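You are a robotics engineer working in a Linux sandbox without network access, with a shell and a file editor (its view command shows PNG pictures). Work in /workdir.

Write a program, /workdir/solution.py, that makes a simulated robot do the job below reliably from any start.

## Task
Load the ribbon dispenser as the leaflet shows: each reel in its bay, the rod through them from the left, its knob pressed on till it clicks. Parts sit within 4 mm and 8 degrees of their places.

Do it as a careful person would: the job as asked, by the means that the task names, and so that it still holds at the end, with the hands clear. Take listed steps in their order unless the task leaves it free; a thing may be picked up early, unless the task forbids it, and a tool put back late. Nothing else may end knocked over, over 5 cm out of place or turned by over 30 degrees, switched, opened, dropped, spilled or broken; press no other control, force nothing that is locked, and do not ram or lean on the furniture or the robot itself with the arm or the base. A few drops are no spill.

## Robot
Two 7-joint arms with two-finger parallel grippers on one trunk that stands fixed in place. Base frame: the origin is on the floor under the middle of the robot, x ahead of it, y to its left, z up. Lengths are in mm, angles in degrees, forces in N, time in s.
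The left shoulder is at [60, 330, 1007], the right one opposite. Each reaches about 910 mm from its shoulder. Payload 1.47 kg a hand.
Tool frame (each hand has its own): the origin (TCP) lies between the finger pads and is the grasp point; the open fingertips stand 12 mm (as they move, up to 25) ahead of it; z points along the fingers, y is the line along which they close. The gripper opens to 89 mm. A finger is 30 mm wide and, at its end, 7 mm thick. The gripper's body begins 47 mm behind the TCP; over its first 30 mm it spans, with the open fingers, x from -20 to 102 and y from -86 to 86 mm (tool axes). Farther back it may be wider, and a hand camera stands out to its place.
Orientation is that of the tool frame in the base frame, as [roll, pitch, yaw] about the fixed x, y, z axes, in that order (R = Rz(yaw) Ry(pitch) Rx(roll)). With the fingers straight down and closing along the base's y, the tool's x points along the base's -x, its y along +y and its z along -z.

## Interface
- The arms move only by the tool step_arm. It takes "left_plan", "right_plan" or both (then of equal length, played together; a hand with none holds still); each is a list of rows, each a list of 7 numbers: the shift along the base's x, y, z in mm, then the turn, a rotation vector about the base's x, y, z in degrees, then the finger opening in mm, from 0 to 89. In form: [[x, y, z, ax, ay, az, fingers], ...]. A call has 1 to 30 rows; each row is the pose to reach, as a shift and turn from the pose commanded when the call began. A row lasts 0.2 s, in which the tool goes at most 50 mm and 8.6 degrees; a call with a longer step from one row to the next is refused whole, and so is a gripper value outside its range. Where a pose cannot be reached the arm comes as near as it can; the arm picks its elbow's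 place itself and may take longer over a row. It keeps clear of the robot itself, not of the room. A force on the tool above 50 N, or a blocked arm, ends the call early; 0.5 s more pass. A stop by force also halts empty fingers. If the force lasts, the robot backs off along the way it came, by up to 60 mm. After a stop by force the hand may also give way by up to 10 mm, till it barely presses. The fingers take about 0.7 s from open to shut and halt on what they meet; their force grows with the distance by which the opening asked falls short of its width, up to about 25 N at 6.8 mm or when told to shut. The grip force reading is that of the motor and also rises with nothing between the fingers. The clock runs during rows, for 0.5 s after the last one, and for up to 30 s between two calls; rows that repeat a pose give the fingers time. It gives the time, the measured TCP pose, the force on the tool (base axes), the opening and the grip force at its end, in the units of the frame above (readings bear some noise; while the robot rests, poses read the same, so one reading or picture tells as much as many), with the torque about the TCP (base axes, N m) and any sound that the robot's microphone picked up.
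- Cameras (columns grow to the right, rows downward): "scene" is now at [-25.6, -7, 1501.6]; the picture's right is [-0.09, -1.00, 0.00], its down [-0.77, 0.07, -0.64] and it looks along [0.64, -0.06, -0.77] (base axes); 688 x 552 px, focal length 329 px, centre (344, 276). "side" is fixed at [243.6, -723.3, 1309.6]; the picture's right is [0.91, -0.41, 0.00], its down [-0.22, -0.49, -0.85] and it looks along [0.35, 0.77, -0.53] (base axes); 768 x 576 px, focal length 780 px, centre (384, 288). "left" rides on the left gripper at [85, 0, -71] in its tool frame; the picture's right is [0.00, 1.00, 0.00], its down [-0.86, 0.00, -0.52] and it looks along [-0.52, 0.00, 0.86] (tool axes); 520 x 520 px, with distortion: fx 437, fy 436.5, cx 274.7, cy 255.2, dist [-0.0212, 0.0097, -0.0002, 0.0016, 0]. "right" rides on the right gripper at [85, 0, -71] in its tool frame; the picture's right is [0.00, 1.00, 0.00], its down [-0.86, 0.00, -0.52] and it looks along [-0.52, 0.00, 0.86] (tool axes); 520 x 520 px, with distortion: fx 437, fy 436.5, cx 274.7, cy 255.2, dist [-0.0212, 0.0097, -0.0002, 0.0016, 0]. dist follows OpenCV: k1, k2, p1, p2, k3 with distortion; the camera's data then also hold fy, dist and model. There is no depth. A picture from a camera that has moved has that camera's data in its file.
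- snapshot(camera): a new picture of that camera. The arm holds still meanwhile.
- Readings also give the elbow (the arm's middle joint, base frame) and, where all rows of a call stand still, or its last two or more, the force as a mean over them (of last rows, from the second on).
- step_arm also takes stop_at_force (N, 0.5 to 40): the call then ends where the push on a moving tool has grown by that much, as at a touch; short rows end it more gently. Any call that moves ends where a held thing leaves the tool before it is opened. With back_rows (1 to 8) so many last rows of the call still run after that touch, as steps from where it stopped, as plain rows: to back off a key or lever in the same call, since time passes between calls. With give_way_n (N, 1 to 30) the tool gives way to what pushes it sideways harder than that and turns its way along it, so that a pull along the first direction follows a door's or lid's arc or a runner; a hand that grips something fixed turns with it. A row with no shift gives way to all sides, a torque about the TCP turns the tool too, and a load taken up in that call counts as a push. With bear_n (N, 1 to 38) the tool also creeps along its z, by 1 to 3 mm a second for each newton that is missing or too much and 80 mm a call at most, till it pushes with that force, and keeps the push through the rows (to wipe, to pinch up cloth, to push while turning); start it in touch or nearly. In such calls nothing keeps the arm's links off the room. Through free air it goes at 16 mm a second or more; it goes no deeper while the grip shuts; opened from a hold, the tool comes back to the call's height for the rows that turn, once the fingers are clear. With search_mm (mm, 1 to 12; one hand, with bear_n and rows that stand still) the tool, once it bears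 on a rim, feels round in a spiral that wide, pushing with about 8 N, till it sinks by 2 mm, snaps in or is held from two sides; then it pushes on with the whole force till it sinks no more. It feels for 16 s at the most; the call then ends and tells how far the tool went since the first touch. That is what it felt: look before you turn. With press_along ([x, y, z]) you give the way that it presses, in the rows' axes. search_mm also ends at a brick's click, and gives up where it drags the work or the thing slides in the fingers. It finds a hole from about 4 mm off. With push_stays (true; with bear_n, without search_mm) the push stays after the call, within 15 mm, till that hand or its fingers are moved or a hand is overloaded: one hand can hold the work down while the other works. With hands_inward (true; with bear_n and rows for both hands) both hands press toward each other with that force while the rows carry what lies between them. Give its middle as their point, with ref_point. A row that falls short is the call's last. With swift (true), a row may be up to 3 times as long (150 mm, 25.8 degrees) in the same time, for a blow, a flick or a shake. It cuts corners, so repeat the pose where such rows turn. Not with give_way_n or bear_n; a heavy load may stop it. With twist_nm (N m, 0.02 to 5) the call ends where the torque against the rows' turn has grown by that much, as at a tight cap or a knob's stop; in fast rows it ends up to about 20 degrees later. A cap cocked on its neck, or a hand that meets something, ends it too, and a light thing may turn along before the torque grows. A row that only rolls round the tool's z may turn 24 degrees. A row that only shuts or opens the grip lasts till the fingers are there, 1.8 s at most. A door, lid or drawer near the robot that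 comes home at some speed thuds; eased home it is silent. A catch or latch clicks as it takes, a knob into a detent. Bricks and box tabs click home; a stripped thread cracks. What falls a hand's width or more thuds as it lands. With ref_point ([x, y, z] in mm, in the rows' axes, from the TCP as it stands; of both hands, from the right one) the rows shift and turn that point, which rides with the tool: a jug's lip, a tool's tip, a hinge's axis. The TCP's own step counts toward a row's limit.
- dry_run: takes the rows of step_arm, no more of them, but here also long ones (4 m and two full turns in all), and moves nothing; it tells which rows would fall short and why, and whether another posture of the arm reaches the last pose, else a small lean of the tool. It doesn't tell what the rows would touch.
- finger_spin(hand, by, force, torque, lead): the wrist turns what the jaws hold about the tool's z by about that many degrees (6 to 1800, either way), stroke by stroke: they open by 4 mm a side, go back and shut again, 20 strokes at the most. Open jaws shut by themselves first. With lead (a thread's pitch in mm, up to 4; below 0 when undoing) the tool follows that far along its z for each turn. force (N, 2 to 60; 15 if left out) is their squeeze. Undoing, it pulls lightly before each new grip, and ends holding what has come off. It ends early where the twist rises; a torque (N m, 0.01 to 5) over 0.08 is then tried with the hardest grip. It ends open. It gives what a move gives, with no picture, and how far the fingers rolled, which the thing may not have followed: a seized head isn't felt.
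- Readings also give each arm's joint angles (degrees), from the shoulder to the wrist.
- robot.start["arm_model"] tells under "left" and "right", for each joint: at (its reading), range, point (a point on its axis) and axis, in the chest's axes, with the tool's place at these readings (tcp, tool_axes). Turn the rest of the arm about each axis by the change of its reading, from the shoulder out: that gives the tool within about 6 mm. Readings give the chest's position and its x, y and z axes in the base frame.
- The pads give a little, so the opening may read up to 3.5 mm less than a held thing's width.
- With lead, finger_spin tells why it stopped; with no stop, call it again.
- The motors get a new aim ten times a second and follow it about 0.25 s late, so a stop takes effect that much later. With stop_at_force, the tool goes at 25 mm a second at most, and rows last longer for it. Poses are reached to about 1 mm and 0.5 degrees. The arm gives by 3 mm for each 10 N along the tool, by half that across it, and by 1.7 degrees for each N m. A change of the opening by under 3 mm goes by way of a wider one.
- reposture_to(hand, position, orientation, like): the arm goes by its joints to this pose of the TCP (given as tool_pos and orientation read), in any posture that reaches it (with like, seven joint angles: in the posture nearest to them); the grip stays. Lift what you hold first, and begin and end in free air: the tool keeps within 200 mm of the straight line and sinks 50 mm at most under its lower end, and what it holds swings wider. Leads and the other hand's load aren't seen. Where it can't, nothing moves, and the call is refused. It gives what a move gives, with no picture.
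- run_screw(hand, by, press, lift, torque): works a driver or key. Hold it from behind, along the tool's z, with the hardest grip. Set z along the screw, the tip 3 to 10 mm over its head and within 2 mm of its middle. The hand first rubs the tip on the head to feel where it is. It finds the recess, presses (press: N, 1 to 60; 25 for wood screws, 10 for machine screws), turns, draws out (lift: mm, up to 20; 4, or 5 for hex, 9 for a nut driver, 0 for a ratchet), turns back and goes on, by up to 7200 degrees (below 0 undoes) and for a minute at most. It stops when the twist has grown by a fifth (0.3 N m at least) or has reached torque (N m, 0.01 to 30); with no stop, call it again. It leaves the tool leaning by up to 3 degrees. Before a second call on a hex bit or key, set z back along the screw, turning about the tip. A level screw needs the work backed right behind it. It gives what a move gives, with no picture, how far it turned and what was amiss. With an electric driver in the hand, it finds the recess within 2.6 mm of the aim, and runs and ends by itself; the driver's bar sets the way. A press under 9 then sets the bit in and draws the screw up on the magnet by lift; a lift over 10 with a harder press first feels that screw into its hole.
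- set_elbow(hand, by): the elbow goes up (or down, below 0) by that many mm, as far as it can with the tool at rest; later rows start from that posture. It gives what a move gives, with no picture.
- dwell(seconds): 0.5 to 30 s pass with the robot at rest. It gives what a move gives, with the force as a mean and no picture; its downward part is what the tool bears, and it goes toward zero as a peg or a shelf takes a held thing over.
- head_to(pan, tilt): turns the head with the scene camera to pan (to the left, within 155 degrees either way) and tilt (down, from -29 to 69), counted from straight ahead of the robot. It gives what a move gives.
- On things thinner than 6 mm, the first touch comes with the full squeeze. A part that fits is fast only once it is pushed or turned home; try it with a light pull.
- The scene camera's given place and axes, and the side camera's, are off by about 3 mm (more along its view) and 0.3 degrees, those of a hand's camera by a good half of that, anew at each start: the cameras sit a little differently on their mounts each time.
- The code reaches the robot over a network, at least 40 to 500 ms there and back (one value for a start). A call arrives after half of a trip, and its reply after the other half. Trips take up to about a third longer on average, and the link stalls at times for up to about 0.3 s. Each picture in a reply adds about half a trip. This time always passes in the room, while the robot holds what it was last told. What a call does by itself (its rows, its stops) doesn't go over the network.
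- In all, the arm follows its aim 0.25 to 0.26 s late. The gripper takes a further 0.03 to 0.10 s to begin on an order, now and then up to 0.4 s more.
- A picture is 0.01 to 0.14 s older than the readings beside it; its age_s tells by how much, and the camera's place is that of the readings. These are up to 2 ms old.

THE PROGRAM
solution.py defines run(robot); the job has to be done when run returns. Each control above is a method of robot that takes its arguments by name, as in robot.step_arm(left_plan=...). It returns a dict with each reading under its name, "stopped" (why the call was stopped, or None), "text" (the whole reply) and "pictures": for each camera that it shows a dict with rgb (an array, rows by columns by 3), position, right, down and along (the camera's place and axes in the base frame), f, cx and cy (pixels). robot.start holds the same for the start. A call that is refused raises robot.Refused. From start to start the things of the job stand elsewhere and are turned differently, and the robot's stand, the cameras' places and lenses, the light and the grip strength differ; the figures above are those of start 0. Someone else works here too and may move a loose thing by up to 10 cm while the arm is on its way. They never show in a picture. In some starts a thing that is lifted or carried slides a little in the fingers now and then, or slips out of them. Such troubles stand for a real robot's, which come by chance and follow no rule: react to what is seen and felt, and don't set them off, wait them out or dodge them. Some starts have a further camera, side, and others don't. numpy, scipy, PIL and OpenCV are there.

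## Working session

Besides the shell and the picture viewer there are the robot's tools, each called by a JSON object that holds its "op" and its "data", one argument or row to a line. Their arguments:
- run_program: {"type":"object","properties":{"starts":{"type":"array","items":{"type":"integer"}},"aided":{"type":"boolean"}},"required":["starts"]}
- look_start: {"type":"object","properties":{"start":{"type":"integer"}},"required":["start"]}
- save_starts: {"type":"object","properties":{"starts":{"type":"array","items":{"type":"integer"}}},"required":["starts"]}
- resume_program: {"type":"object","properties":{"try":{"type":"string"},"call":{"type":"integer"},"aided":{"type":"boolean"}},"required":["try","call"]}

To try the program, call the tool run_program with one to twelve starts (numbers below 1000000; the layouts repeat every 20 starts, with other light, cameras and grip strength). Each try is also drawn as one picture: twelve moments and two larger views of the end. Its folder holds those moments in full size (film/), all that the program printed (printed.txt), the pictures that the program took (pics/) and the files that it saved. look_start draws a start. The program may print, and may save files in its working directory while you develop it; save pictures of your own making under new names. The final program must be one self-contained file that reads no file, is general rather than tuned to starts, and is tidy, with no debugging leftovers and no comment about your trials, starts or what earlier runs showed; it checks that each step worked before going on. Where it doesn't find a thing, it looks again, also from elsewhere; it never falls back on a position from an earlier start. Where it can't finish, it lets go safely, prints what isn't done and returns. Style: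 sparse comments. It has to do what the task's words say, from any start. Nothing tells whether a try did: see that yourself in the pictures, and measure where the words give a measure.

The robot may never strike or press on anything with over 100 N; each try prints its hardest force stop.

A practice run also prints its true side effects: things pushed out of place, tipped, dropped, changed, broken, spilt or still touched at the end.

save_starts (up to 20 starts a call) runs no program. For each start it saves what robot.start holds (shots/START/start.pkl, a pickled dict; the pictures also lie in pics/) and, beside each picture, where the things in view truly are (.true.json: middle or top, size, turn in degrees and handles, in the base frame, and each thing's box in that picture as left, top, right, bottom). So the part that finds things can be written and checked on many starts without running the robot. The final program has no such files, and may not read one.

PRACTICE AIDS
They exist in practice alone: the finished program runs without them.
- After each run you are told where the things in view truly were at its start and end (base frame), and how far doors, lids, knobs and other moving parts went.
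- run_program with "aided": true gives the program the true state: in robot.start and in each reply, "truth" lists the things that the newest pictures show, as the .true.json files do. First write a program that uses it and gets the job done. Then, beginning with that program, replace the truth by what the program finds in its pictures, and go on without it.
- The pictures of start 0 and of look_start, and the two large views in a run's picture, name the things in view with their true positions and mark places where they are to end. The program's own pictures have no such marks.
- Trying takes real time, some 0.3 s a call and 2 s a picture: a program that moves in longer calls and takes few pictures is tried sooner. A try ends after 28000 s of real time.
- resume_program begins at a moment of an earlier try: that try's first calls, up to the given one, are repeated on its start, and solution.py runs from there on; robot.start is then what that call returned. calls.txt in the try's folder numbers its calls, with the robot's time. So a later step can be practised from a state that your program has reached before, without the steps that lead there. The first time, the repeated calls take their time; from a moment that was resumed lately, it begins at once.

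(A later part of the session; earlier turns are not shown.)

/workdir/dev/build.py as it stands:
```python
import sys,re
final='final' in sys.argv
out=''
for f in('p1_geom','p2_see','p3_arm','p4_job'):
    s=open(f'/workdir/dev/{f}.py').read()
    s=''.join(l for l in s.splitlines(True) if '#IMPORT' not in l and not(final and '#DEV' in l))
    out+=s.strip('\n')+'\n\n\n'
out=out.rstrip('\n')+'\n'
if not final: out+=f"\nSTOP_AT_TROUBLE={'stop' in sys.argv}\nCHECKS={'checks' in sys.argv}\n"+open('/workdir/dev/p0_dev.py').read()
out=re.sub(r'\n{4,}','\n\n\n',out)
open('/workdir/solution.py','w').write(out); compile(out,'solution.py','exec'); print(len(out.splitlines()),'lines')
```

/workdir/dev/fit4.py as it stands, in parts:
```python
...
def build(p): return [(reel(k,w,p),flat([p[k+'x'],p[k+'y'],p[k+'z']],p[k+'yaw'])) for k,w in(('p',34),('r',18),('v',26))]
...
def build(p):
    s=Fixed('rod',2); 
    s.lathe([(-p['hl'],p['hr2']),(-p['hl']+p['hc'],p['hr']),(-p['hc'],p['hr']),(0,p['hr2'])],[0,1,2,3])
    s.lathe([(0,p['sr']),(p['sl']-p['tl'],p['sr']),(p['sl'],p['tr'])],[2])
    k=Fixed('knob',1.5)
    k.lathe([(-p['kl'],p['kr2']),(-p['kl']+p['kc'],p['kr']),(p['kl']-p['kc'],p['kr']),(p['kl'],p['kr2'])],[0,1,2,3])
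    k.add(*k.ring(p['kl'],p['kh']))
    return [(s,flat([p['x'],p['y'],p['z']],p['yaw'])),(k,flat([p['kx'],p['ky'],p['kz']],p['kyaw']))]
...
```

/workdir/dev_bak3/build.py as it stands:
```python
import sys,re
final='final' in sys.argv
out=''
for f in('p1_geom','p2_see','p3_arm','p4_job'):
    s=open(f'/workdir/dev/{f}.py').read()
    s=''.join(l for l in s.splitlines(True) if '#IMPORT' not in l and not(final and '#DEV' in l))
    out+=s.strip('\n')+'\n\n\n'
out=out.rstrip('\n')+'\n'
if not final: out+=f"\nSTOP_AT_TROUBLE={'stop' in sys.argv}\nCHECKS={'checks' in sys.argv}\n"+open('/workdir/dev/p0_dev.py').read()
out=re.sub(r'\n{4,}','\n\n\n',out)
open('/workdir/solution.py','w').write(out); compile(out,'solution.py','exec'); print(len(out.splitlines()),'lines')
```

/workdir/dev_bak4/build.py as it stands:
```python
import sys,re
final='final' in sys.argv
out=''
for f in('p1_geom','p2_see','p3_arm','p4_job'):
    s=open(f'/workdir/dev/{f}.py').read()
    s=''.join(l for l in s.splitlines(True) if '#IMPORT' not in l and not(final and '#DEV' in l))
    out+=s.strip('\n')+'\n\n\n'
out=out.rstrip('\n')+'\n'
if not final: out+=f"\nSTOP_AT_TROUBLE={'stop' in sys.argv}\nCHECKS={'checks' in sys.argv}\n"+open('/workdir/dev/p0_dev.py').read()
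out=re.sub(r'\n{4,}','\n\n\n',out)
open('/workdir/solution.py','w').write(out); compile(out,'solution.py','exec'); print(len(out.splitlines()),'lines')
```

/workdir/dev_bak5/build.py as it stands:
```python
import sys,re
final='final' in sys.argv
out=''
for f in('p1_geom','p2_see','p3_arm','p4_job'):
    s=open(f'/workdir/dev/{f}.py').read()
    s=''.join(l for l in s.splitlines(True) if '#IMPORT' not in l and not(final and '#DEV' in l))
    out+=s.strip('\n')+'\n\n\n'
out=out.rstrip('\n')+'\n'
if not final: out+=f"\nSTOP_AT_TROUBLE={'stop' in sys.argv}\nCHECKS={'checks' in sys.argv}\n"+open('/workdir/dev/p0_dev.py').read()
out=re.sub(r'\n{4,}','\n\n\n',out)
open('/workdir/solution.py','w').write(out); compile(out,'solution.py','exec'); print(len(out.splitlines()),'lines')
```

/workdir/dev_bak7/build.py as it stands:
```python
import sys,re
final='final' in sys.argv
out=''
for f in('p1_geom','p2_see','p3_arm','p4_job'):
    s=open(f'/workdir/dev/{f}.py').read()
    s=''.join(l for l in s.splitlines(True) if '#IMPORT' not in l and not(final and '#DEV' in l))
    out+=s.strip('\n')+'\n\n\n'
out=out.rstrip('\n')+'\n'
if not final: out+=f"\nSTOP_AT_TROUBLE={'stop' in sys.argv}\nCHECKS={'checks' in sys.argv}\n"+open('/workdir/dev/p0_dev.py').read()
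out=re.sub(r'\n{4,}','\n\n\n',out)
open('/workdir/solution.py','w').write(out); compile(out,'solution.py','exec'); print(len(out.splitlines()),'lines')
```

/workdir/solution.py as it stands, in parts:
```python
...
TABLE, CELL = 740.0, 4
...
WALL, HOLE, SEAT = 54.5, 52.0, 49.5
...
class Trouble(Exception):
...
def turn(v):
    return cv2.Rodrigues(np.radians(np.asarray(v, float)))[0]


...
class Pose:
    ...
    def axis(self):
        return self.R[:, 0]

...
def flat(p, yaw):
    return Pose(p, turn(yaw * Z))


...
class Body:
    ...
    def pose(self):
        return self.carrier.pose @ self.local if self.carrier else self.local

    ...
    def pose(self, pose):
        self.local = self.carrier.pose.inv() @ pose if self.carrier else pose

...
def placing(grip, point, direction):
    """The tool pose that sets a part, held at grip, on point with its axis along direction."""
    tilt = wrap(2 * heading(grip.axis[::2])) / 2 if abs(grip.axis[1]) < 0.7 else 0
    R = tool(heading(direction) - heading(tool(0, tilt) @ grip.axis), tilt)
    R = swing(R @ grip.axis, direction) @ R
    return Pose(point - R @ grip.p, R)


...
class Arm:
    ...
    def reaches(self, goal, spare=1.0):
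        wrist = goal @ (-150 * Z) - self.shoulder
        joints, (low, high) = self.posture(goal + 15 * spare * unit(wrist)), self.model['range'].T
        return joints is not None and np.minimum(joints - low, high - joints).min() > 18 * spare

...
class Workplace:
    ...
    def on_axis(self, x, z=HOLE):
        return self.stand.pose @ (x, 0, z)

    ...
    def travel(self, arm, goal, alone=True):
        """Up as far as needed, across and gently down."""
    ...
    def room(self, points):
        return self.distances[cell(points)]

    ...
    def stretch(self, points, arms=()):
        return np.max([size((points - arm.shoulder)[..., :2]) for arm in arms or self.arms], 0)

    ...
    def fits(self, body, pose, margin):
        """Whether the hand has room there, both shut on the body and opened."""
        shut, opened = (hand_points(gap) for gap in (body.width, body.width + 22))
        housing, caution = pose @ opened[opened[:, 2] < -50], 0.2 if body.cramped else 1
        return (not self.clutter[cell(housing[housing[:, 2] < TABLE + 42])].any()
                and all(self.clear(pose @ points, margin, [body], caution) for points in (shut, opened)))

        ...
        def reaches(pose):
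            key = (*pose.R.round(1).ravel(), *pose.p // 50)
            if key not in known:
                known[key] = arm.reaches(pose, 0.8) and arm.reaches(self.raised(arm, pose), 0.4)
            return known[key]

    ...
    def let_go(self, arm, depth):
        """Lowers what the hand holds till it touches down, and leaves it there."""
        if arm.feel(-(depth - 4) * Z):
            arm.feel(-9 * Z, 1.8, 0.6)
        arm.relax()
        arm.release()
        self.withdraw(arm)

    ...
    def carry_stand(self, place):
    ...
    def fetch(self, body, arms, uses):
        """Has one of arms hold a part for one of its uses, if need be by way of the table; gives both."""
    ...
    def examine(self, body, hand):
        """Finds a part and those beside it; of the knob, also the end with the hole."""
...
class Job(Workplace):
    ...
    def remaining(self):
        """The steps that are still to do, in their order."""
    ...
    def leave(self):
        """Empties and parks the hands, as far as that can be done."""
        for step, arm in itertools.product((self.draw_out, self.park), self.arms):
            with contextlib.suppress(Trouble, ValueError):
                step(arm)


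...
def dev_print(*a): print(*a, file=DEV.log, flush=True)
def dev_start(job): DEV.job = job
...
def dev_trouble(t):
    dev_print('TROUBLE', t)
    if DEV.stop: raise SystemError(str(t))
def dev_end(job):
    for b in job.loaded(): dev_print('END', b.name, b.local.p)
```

View /workdir/runs/035_start5005/film.png

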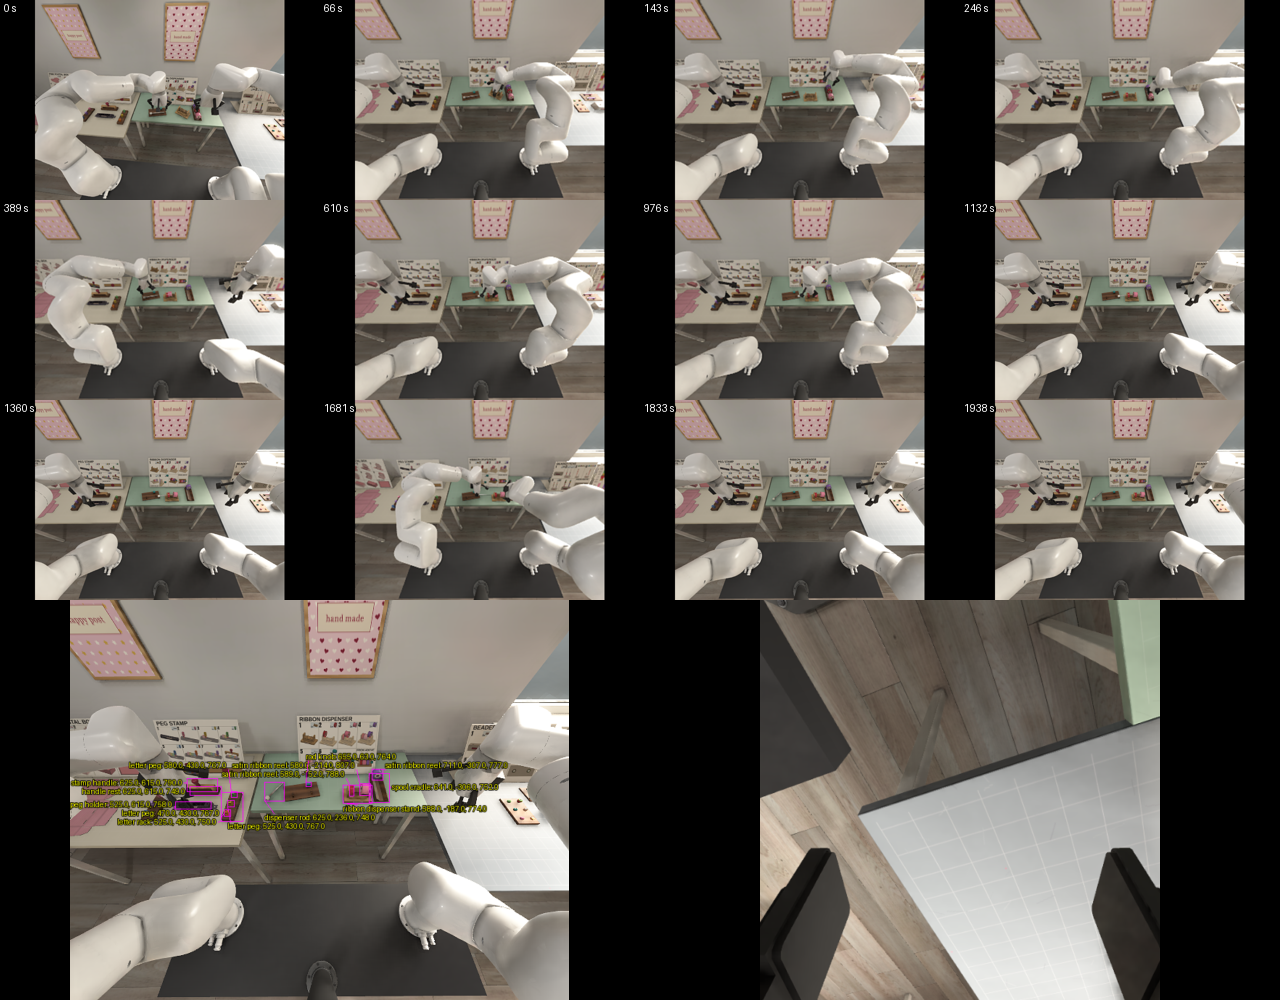

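```bash
cd /workdir; grep -v '^  ' runs/035_start5005/log.txt | cut -c1-200 | head -70
```

```text
leaflet leaflet [757.5  -96.64 740.  ] yaw -89.44 pitch 0.00 match [0.76]  
track stand [600.16 133.61 738.57] yaw -87.14 pitch -0.00 match [0.07]  ([586.0, -118.0, 774.0], -89.0, 0)
track stand [601.84 129.13 740.4 ] yaw -89.84 pitch -0.00 match [0.09]  ([586.0, -118.0, 774.0], -89.0, 0)
track stand [599.36 130.5  740.  ] yaw -90.00 pitch 0.00 match [0.]  ([586.0, -118.0, 774.0], -89.0, 0)
likeliest [1.03 0.97]
search stand [ 585.9  -114.64  739.96] yaw -89.06 pitch -0.00 match [0.47]  ([586.0, -118.0, 774.0], -89.0, 0)
track stand [ 588.36 -112.77  736.77] yaw -88.71 pitch -0.00 match [0.25]  ([586.0, -118.0, 774.0], -89.0, 0)
TROUBLE the stand is not where it was
track stand [ 586.53 -118.76  735.16] yaw -89.01 pitch 0.00 match [0.49]  ([586.0, -118.0, 774.0], -89.0, 0)
track rod [589.36 -55.52 775.66] yaw -91.50 pitch 4.68 match [0.21] ('local', array([-63.19,   3.92,  40.49]), array([57.05, -2.48,  4.68])) ([586.0, -52.0, 789.0], -56.0, 80)
verify 0.0 rod [585.39 -52.27 786.66] yaw -89.01 pitch 0.00 match [0.19] ('local', array([-66.5,   0. ,  51.5]), array([57.3,  0. ,  0. ])) ([586.0, -52.0, 789.0], -56.0, 80)
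track stand [ 584.73 -117.26  735.  ] yaw -88.85 pitch 0.00 match [0.46]  ([586.0, -118.0, 774.0], -89.0, 0)
track rod [582.58 -51.07 785.31] yaw -92.03 pitch -1.35 match [0.18] ('local', array([-66.22,  -0.83,  50.31]), array([57.19, -3.17, -1.35])) ([586.0, -52.0, 789.0], -56.0, 80)
verify 0.0 rod [583.4  -50.77 786.5 ] yaw -88.85 pitch 0.00 match [0.21] ('local', array([-66.5,   0. ,  51.5]), array([57.3,  0. ,  0. ])) ([586.0, -52.0, 789.0], -56.0, 80)
track stand [ 588.12 -116.7   734.58] yaw -88.82 pitch -0.00 match [0.53]  ([586.0, -118.0, 774.0], -89.0, 0)
track rod [586.19 -50.07 785.64] yaw -84.50 pitch -8.59 match [0.23] ('local', array([-66.66,  -0.56,  51.06]), array([56.49,  4.27, -8.56])) ([586.0, -52.0, 789.0], -56.0, 80)
verify 0.0 rod [586.76 -50.21 786.08] yaw -88.82 pitch -0.00 match [0.14] ('local', array([-66.5,   0. ,  51.5]), array([57.3,  0. ,  0. ])) ([586.0, -52.0, 789.0], -56.0, 80)
TROUBLE not in place: rod
track stand [ 586.33 -118.69  735.2 ] yaw -88.94 pitch 0.00 match [0.48]  ([586.0, -118.0, 774.0], -89.0, 0)
track stand [ 586.22 -118.88  735.08] yaw -89.06 pitch 0.00 match [0.47]  ([586.0, -118.0, 774.0], -89.0, 0)
track stand [ 584.91 -117.7   734.91] yaw -88.80 pitch 0.00 match [0.47]  ([586.0, -118.0, 774.0], -89.0, 0)
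track stand [ 587.47 -116.1   735.51] yaw -89.01 pitch 0.00 match [0.54]  ([586.0, -118.0, 774.0], -89.0, 0)
likeliest [3.16 2.45]
calibrate [ 0.9   2.1  -4.41  0.11  0.09  0.09] [0.47 0.47 0.54] stand [ 586.56 -117.34  740.  ] yaw -88.99 pitch -0.00 match [0.48 0.47 0.54]  ([586.0, -118.0, 774.0], -89.0, 0)
track stand [ 584.62 -119.3   739.21] yaw -88.80 pitch 0.00 match [0.48]  ([586.0, -118.0, 774.0], -89.0, 0)
track stand [ 588.18 -120.13  740.59] yaw -88.82 pitch 0.00 match [0.52]  ([586.0, -118.0, 774.0], -89.0, 0)
track stand [ 587.98 -123.04  740.38] yaw -89.20 pitch 0.00 match [0.32]  ([586.0, -118.0, 774.0], -89.0, 0)
TROUBLE the stand is not where it was
track stand [ 586.39 -117.33  740.  ] yaw -89.05 pitch 0.00 match [0.49]  ([586.0, -118.0, 774.0], -89.0, 0)
track stand [ 584.68 -119.31  739.18] yaw -88.83 pitch 0.00 match [0.48]  ([586.0, -118.0, 774.0], -89.0, 0)
track stand [ 585.91 -119.2   740.54] yaw -88.97 pitch 0.00 match [0.35]  ([586.0, -118.0, 774.0], -89.0, 0)
track stand [ 586.02 -114.35  739.54] yaw -88.90 pitch -0.00 match [0.5]  ([586.0, -118.0, 774.0], -89.0, 0)
likeliest [2.6  2.27]
calibrate [-0.08  2.22  1.12 -0.14 -0.01 -0.02] [0.48 0.35 0.5 ] stand [ 586.48 -117.33  740.  ] yaw -88.85 pitch 0.00 match [0.48 0.39 0.5 ]  ([586.0, -118.0, 774.0], -89.0, 0)
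track rod [587.61 -48.71 786.17] yaw -89.30 pitch 0.28 match [0.14]  ([586.0, -52.0, 789.0], -56.0, 80)
search rod [585.17  10.81 779.19] yaw -90.27 pitch 10.40 match [0.69]  ([586.0, -52.0, 789.0], -56.0, 80)
track rod [585.11  10.33 779.85] yaw -90.17 pitch 10.30 match [0.65]  ([586.0, -52.0, 789.0], -56.0, 80)
search knob [656.58  64.09 762.99] yaw 101.20 pitch -1.32 match [0.59]  ([655.0, 63.0, 764.0], 9.0, 90)
track rod [585.06  10.27 779.83] yaw -89.84 pitch 10.23 match [0.61]  ([586.0, -52.0, 789.0], -56.0, 80)
pick rod [585.07  10.32 779.87] yaw -89.87 pitch 9.77 match [0.6  0.65]  ([586.0, -52.0, 789.0], -56.0, 80)
weight [-0.03 -0.09 -0.5 ]
track rod [581.23  94.75 812.17] yaw -88.94 pitch 1.46 match [0.67] ('local', array([ 7.88,  0.38, 18.16]), array([57.28, -0.26, -1.26])) ([583.0, 31.0, 811.0], -1.0, 90)
track stand [ 586.27 -117.82  740.  ] yaw -88.96 pitch -0.00 match [0.55]  ([586.0, -118.0, 774.0], -89.0, 0)
track rod [581.87  93.78 791.53] yaw -88.98 pitch -0.11 match [0.64] ('local', array([ 7.83,  0.38, 18.19]), array([57.28, -0.13, -1.19])) ([583.0, 30.0, 789.0], 10.0, 91)
track stand [ 586.32 -117.79  740.  ] yaw -88.99 pitch -0.00 match [0.55]  ([586.0, -118.0, 774.0], -89.0, 0)
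likeliest [1.39 1.39 1.39 1.39 1.39 1.39 1.18]
rod rod [581.86  94.1  791.3 ] yaw -88.99 pitch -1.11 match [0.61 0.77] ('local', array([ 7.51,  0.38, 18.43]), array([57.3 , -0.12, -0.19])) ([583.0, 30.0, 789.0], 10.0, 91)
likeliest [1.5  1.12 0.87]
track stand [ 586.31 -117.81  740.  ] yaw -89.01 pitch -0.00 match [0.55]  ([586.0, -118.0, 774.0], -89.0, 0)
pushed 8 7.8 [-0.49 -0.05 -0.3 ] [-0.02  0.   -0.05]
likeliest [1.34 1.25 0.9 ]
track stand [ 586.3  -117.81  740.  ] yaw -89.00 pitch -0.00 match [0.55]  ([586.0, -118.0, 774.0], -89.0, 0)
pushed 19 20.0 [ 0.13 -0.49 -0.25] [-0.06  0.   -0.05]
likeliest [1.4  1.1  0.88]
track stand [ 586.31 -117.82  740.  ] yaw -88.97 pitch -0.00 match [0.55]  ([586.0, -118.0, 774.0], -89.0, 0)
pushed 42 41.5 [-0.06 -0.13 -0.67] [ 0.07 -0.01  0.05]
likeliest [0.87 0.86 1.06]
track stand [ 587.22 -132.45  740.  ] yaw -89.42 pitch 0.00 match [0.53]  ([587.0, -132.0, 774.0], -89.0, 0)
pushed 80 64.0 [0.14 3.11 0.09] [-0.01 -0.02  0.02]
weight [-0.05  0.   -0.48]
track rod [585.57  77.67 813.36] yaw -89.51 pitch 1.90 match [0.65] ('local', array([ 7.96,  0.42, 18.12]), array([57.26, -0.1 , -2.  ])) ([587.0, 14.0, 813.0], -5.0, 89)
track stand [ 587.2  -132.76  740.  ] yaw -89.42 pitch -0.00 match [0.53]  ([587.0, -132.0, 774.0], -89.0, 0)
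track rod [585.95  76.48 792.18] yaw -89.51 pitch 0.11 match [0.65] ('local', array([ 7.82,  0.46, 18.17]), array([57.26, -0.1 , -2.01])) ([587.0, 13.0, 790.0], 7.0, 91)
track stand [ 587.29 -132.7   740.  ] yaw -89.39 pitch -0.00 match [0.53]  ([587.0, -132.0, 774.0], -89.0, 0)
likeliest [1.38 1.38 1.37 1.38 1.38 1.38 0.87]
rod rod [585.97  76.62 792.03] yaw -89.52 pitch -0.93 match [0.63 0.75] ('local', array([ 7.69,  0.44, 18.32]), array([57.29, -0.08, -0.97])) ([587.0, 13.0, 790.0], 7.0, 91)
likeliest [1.44 1.12 0.88]
track stand [ 587.34 -132.79  740.  ] yaw -89.36 pitch -0.00 match [0.53]  ([587.0, -132.0, 774.0], -89.0, 0)
pushed 8 8.8 [-0.32 -0.03  0.85] [-0.14  0.   -0.04]
likeliest [1.28 1.23 0.9 ]
```

```bash
cd /workdir; cat > dev/exp4.py <<'E'
import sys,subprocess
subprocess.run(['python','/workdir/dev/build.py'])
open('/workdir/solution.py','a').write(f'''
EACH = {sys.argv[1]}; DONE = [0]; RNG = np.random.default_rng(int(time.time() * 1000) % 2 ** 31)
_press = Job.press_knob
def press_knob(self):
    if DONE[0] >= EACH: return _press(self)
    stand, knob, arm = self.stand, self.knob, self.right
    self.fetch(knob, [arm], lambda grip: [placing(grip, self.on_axis(WALL + 10, 51), -stand.pose.axis)] if grip.axis[0] > 0 else [])
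    dev_print('EXP fetched', DONE[0])
    for _ in range(3000):
        side = RNG.choice(4, p=[0.45, 0.25, 0.15, 0.15]); yaw = RNG.uniform(-180, 180)
        n = np.array([(-1, 0, 0), (1, 0, 0), (0, 1, 0), (0, -1, 0)][side], float); t = np.cross(Z, n)
        ext = (knob.shape.corners @ turn(yaw * Z).T @ -n).max()
        at = n * ((68 if side < 2 else 42) + ext + 1.5) + t * RNG.uniform(-1, 1) * (14 if side < 2 else 45)
        shift = n * RNG.uniform(10, 60) + t * RNG.uniform(-30, 30)
        goal = stand.pose @ Pose(shift)
        place = flat(goal @ at, stand.pose.yaw + yaw)
        if self.room(goal @ stand.foot).min() < 6 or self.stretch(goal.p) > 705 or self.room(place.p) < 12: continue
        lays = self.lays(knob, [place], 22, knob.local)
        if lays and arm.reaches(lays[0], 0.5) and self.fits(knob, lays[0], 2): break
    else:
        dev_print('EXP no place'); DONE[0] = EACH; raise Trouble('dropped')
    DONE[0] += 1
    self.travel(arm, lays[0] + 15 * Z); self.let_go(arm, 15)
    self.examine(knob, arm)
    p = knob.pose.p; knob.local = None
    self.carry_stand(flat((*(p - stand.pose.R @ at)[:2], TABLE), stand.pose.yaw))
    dev_print('EXP side', side, 'yaw', round(yaw), at.round())
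    raise Trouble('dropped')
Job.press_knob = press_knob
def run(robot):
    job = Job(robot); dev_start(job); shaken = False; n = 0
    while n < 10 and job.misses < 2 and (shaken or job.remaining()):
        name, step = (job.remaining() + [('c', None)])[0]
        try:
            (job.recover if shaken else step)(); shaken = False
        except Trouble as t:
            print(name, t); dev_trouble(t); shaken = True; job.setbacks += 1
            if str(t) != 'dropped': n += 1
    print('left', job.remaining())
    job.leave(); dev_end(job)
''')
E
python dev/exp4.py 3
```

```text
1673 lines
```

{"op": "run_program", "data": {
  "starts": [5,12,9,18],
  "aided": true
}}

```text
start 5: the program ran to its end; ended at 960 s after 443 calls; force stops 0; side effects: none; picture: runs/036_start5/film.png
truly, at the start (base frame, mm): ribbon dispenser stand middle [628.0, -166.0, 774.0], turned -122.0 degrees; satin ribbon reel middle [652.0, -305.0, 777.0], turned -180.0 degrees; satin ribbon reel middle [583.0, -305.0, 777.0], turned -180.0 degrees; satin ribbon reel middle [709.0, -305.0, 777.0], turned -180.0 degrees; dispenser rod middle [593.0, 96.0, 766.0], turned -46.0 degrees; rod knob middle [655.0, 63.0, 764.0], turned 99.0 degrees; rod rest middle [621.0, 98.0, 753.0], turned -78.0 degrees; letter peg middle [470.0, 430.0, 767.0], turned -90.0 degrees; letter peg middle [525.0, 430.0, 767.0], turned -90.0 degrees; letter rack middle [525.0, 430.0, 750.0], turned -90.0 degrees; letter peg middle [580.0, 430.0, 767.0], turned -90.0 degrees
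truly, at the end (base frame, mm): ribbon dispenser stand middle [564.0, -152.0, 774.0], turned -90.0 degrees; satin ribbon reel middle [564.0, -118.0, 789.0], turned 0.0 degrees; satin ribbon reel middle [564.0, -148.0, 789.0], turned 0.0 degrees; satin ribbon reel middle [564.0, -183.0, 789.0], turned 0.0 degrees; dispenser rod middle [564.0, -149.0, 791.0], turned 0.0 degrees; rod knob middle [556.0, -234.0, 751.0], turned 166.0 degrees; letter peg middle [470.0, 430.0, 767.0], turned -90.0 degrees; letter peg middle [525.0, 430.0, 767.0], turned -90.0 degrees; letter rack middle [525.0, 430.0, 750.0], turned -90.0 degrees; letter peg middle [580.0, 430.0, 767.0], turned -90.0 degrees; peg holder middle [525.0, 615.0, 758.0], turned -90.0 degrees; stamp handle middle [625.0, 615.0, 790.0], turned -90.0 degrees; spool cradle middle [640.0, -305.0, 752.0], turned 0.0 degrees; handle rest middle [625.0, 615.0, 749.0], turned -90.0 degrees
pressing the knob on dropped
pressing the knob on the knob is not where it was
pressing the knob on the knob is not where it was
pressing the knob on the knob is not where it was
pressing the knob on the knob is not where it was
pressing the knob on the knob is not where it was
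pressing the knob on the knob is not where it was
pressing the knob on the knob is not where it was
pressing the knob on the knob is not where it was
pressing the knob on the knob is not where it was
pressing the knob on the knob is not where it was
left [('pressing the knob on', <bound method press_knob of <<run_path>.Job object at 0x7fe5393be510>>)]

start 12: the program crashed; ended at 1301 s after 586 calls; force stops 0; side effects: dispenser rod is still touched; picture: runs/036_start12/film.png
truly, at the start (base frame, mm): ribbon dispenser stand middle [585.0, -148.0, 774.0], turned -56.0 degrees; satin ribbon reel middle [643.0, -370.0, 777.0], turned 156.0 degrees; satin ribbon reel middle [580.0, -342.0, 777.0], turned 156.0 degrees; satin ribbon reel middle [696.0, -393.0, 777.0], turned 156.0 degrees; dispenser rod middle [634.0, 132.0, 766.0], turned -44.0 degrees; rod knob middle [697.0, 101.0, 764.0], turned 101.0 degrees; spool cradle middle [632.0, -365.0, 752.0], turned -24.0 degrees; leaflet middle [845.0, -159.0, 873.0], turned -90.0 degrees; letter peg middle [470.0, 380.0, 767.0], turned -90.0 degrees; letter peg middle [525.0, 380.0, 767.0], turned -90.0 degrees; rod rest middle [662.0, 135.0, 753.0], turned -76.0 degrees
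truly, at the end (base frame, mm): ribbon dispenser stand middle [554.0, 7.0, 774.0], turned -76.0 degrees; satin ribbon reel middle [545.0, 42.0, 788.0], turned 14.0 degrees; satin ribbon reel middle [553.0, 12.0, 788.0], turned 14.0 degrees; satin ribbon reel middle [561.0, -22.0, 788.0], turned 14.0 degrees; dispenser rod middle [518.0, 150.0, 812.0], turned -167.0 degrees; rod knob middle [664.0, -17.0, 751.0], turned -179.0 degrees; letter peg middle [525.0, 380.0, 767.0], turned -90.0 degrees; letter peg middle [470.0, 380.0, 767.0], turned -90.0 degrees; letter rack middle [525.0, 380.0, 750.0], turned -90.0 degrees; letter peg middle [580.0, 380.0, 767.0], turned -90.0 degrees; rod rest middle [661.0, 135.0, 753.0], turned -76.0 degrees; peg holder middle [525.0, 565.0, 758.0], turned -90.0 degrees; stamp handle middle [625.0, 565.0, 790.0], turned -90.0 degrees; handle rest middle [625.0, 565.0, 749.0], turned -90.0 degrees; spool cradle middle [632.0, -365.0, 752.0], turned -24.0 degrees
pressing the knob on dropped
pressing the knob on the stand is not where it was
pressing the knob on dropped
pressing the knob on the knob is not where it was
pressing the knob on the stand is not where it was
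pressing the knob on not in place: rod
Traceback (most recent call last):
  File "solution.py", line 1708, in run
    (job.recover if shaken else step)(); shaken = False
    ~~~~~~~~~~~~~~~~~~~~~~~~~~~~~~~~~^^
  File "solution.py", line 1497, in thread_rod
    self.sight_rod()
    ~~~~~~~~~~~~~~^^
  File "solution.py", line 1460, in sight_rod
    self.measure_load(arm, self.snap(arm))
    ~~~~~~~~~~~~~~~~~^^^^^^^^^^^^^^^^^^^^^
  File "solution.py", line 1181, in measure_load
    if not view.find_near(body, rotations, max(body.sure, match + 0.03)) and not match:
           ~~~~~~~~~~~~~~^^^^^^^^^^^^^^^^^^^^^^^^^^^^^^^^^^^^^^^^^^^^^^^
  File "solution.py", line 516, in find_near
    guesses = self.guesses(body, self.evidence(body, 3), middle, lies, 16, 2)
  File "solution.py", line 491, in guesses
    score = maps[np.r_[kind, [8] * m], v, u] @ np.r_[[1 / n] * n, [0.4 / m] * m]
                                                      ~~^~~
ZeroDivisionError: division by zero

start 9: the program ran to its end; ended at 800 s after 381 calls; force stops 0; side effects: dispenser knob on the floor; picture: runs/036_start9/film.png
truly, at the start (base frame, mm): ribbon dispenser stand middle [596.0, -70.0, 774.0], turned -5.0 degrees; satin ribbon reel middle [600.0, -243.0, 777.0], turned -176.0 degrees; satin ribbon reel middle [531.0, -248.0, 777.0], turned -176.0 degrees; satin ribbon reel middle [657.0, -239.0, 777.0], turned -176.0 degrees; dispenser rod middle [577.0, 221.0, 766.0], turned -55.0 degrees; rod knob middle [633.0, 178.0, 764.0], turned 89.0 degrees; rod rest middle [606.0, 218.0, 753.0], turned -88.0 degrees; spool cradle middle [588.0, -244.0, 752.0], turned 4.0 degrees; letter peg middle [420.0, 480.0, 767.0], turned -90.0 degrees; letter peg middle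 [475.0, 480.0, 767.0], turned -90.0 degrees; letter peg middle [530.0, 480.0, 767.0], turned -90.0 degrees; leaflet middle [794.0, -45.0, 873.0], turned -90.0 degrees; letter rack middle [475.0, 480.0, 750.0], turned -90.0 degrees
truly, at the end (base frame, mm): ribbon dispenser stand middle [581.0, -55.0, 774.0], turned -89.0 degrees; satin ribbon reel middle [580.0, -21.0, 789.0], turned -44.0 degrees; satin ribbon reel middle [581.0, -51.0, 789.0], turned 1.0 degrees; satin ribbon reel middle [581.0, -86.0, 789.0], turned -178.0 degrees; dispenser rod middle [581.0, -51.0, 791.0], turned 1.0 degrees; rod knob middle [-101.0, -283.0, 11.0], turned 169.0 degrees; letter peg middle [420.0, 480.0, 767.0], turned -90.0 degrees; letter peg middle [475.0, 480.0, 767.0], turned -90.0 degrees; letter rack middle [475.0, 480.0, 750.0], turned -90.0 degrees; letter peg middle [530.0, 480.0, 767.0], turned -90.0 degrees; peg holder middle [475.0, 665.0, 758.0], turned -90.0 degrees; stamp handle middle [575.0, 665.0, 790.0], turned -90.0 degrees; spool cradle middle [588.0, -244.0, 752.0], turned 4.0 degrees; handle rest middle [575.0, 665.0, 749.0], turned -90.0 degrees; rod rest middle [606.0, 218.0, 753.0], turned -88.0 degrees
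loading the pink reel the pink reel slipped out of the fingers
pressing the knob on the knob slipped out of the fingers
pressing the knob on the knob was not found
pressing the knob on the knob was not found
left [('pressing the knob on', <bound method press_knob of <<run_path>.Job object at 0x7f236e1b6510>>)]

start 18: the program ran to its end; ended at 1287 s after 664 calls; force stops 0; side effects: none; picture: runs/036_start18/film.png
truly, at the start (base frame, mm): ribbon dispenser stand middle [671.0, 1.0, 774.0], turned -18.0 degrees; satin ribbon reel middle [694.0, -227.0, 777.0], turned -156.0 degrees; satin ribbon reel middle [630.0, -254.0, 777.0], turned -156.0 degrees; satin ribbon reel middle [746.0, -204.0, 777.0], turned -156.0 degrees; dispenser rod middle [605.0, 190.0, 766.0], turned -62.0 degrees; rod knob middle [655.0, 141.0, 764.0], turned 83.0 degrees; rod rest middle [633.0, 184.0, 753.0], turned -95.0 degrees
truly, at the end (base frame, mm): ribbon dispenser stand middle [609.0, -103.0, 774.0], turned -90.0 degrees; satin ribbon reel middle [609.0, -68.0, 789.0], turned -180.0 degrees; satin ribbon reel middle [609.0, -99.0, 789.0], turned -180.0 degrees; satin ribbon reel middle [610.0, -133.0, 789.0], turned -180.0 degrees; dispenser rod middle [609.0, -97.0, 791.0], turned -180.0 degrees; rod knob middle [601.0, -187.0, 751.0], turned -170.0 degrees; letter peg middle [520.0, 480.0, 767.0], turned -90.0 degrees; letter peg middle [575.0, 480.0, 767.0], turned -90.0 degrees; letter rack middle [575.0, 480.0, 750.0], turned -90.0 degrees; letter peg middle [630.0, 480.0, 767.0], turned -90.0 degrees; peg holder middle [575.0, 665.0, 758.0], turned -90.0 degrees
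pressing the knob on dropped
pressing the knob on the knob is not where it was
pressing the knob on the knob cannot be gripped as planned
pressing the knob on the knob is not where it was
pressing the knob on the knob is not where it was
pressing the knob on the knob is not where it was
pressing the knob on dropped
pressing the knob on the knob is not where it was
pressing the knob on dropped
pressing the knob on the knob is not where it was
pressing the knob on the knob is not where it was
pressing the knob on the knob is not where it was
pressing the knob on the knob is not where it was
left [('pressing the knob on', <bound method press_knob of <<run_path>.Job object at 0x7ff0be3be510>>)]
```

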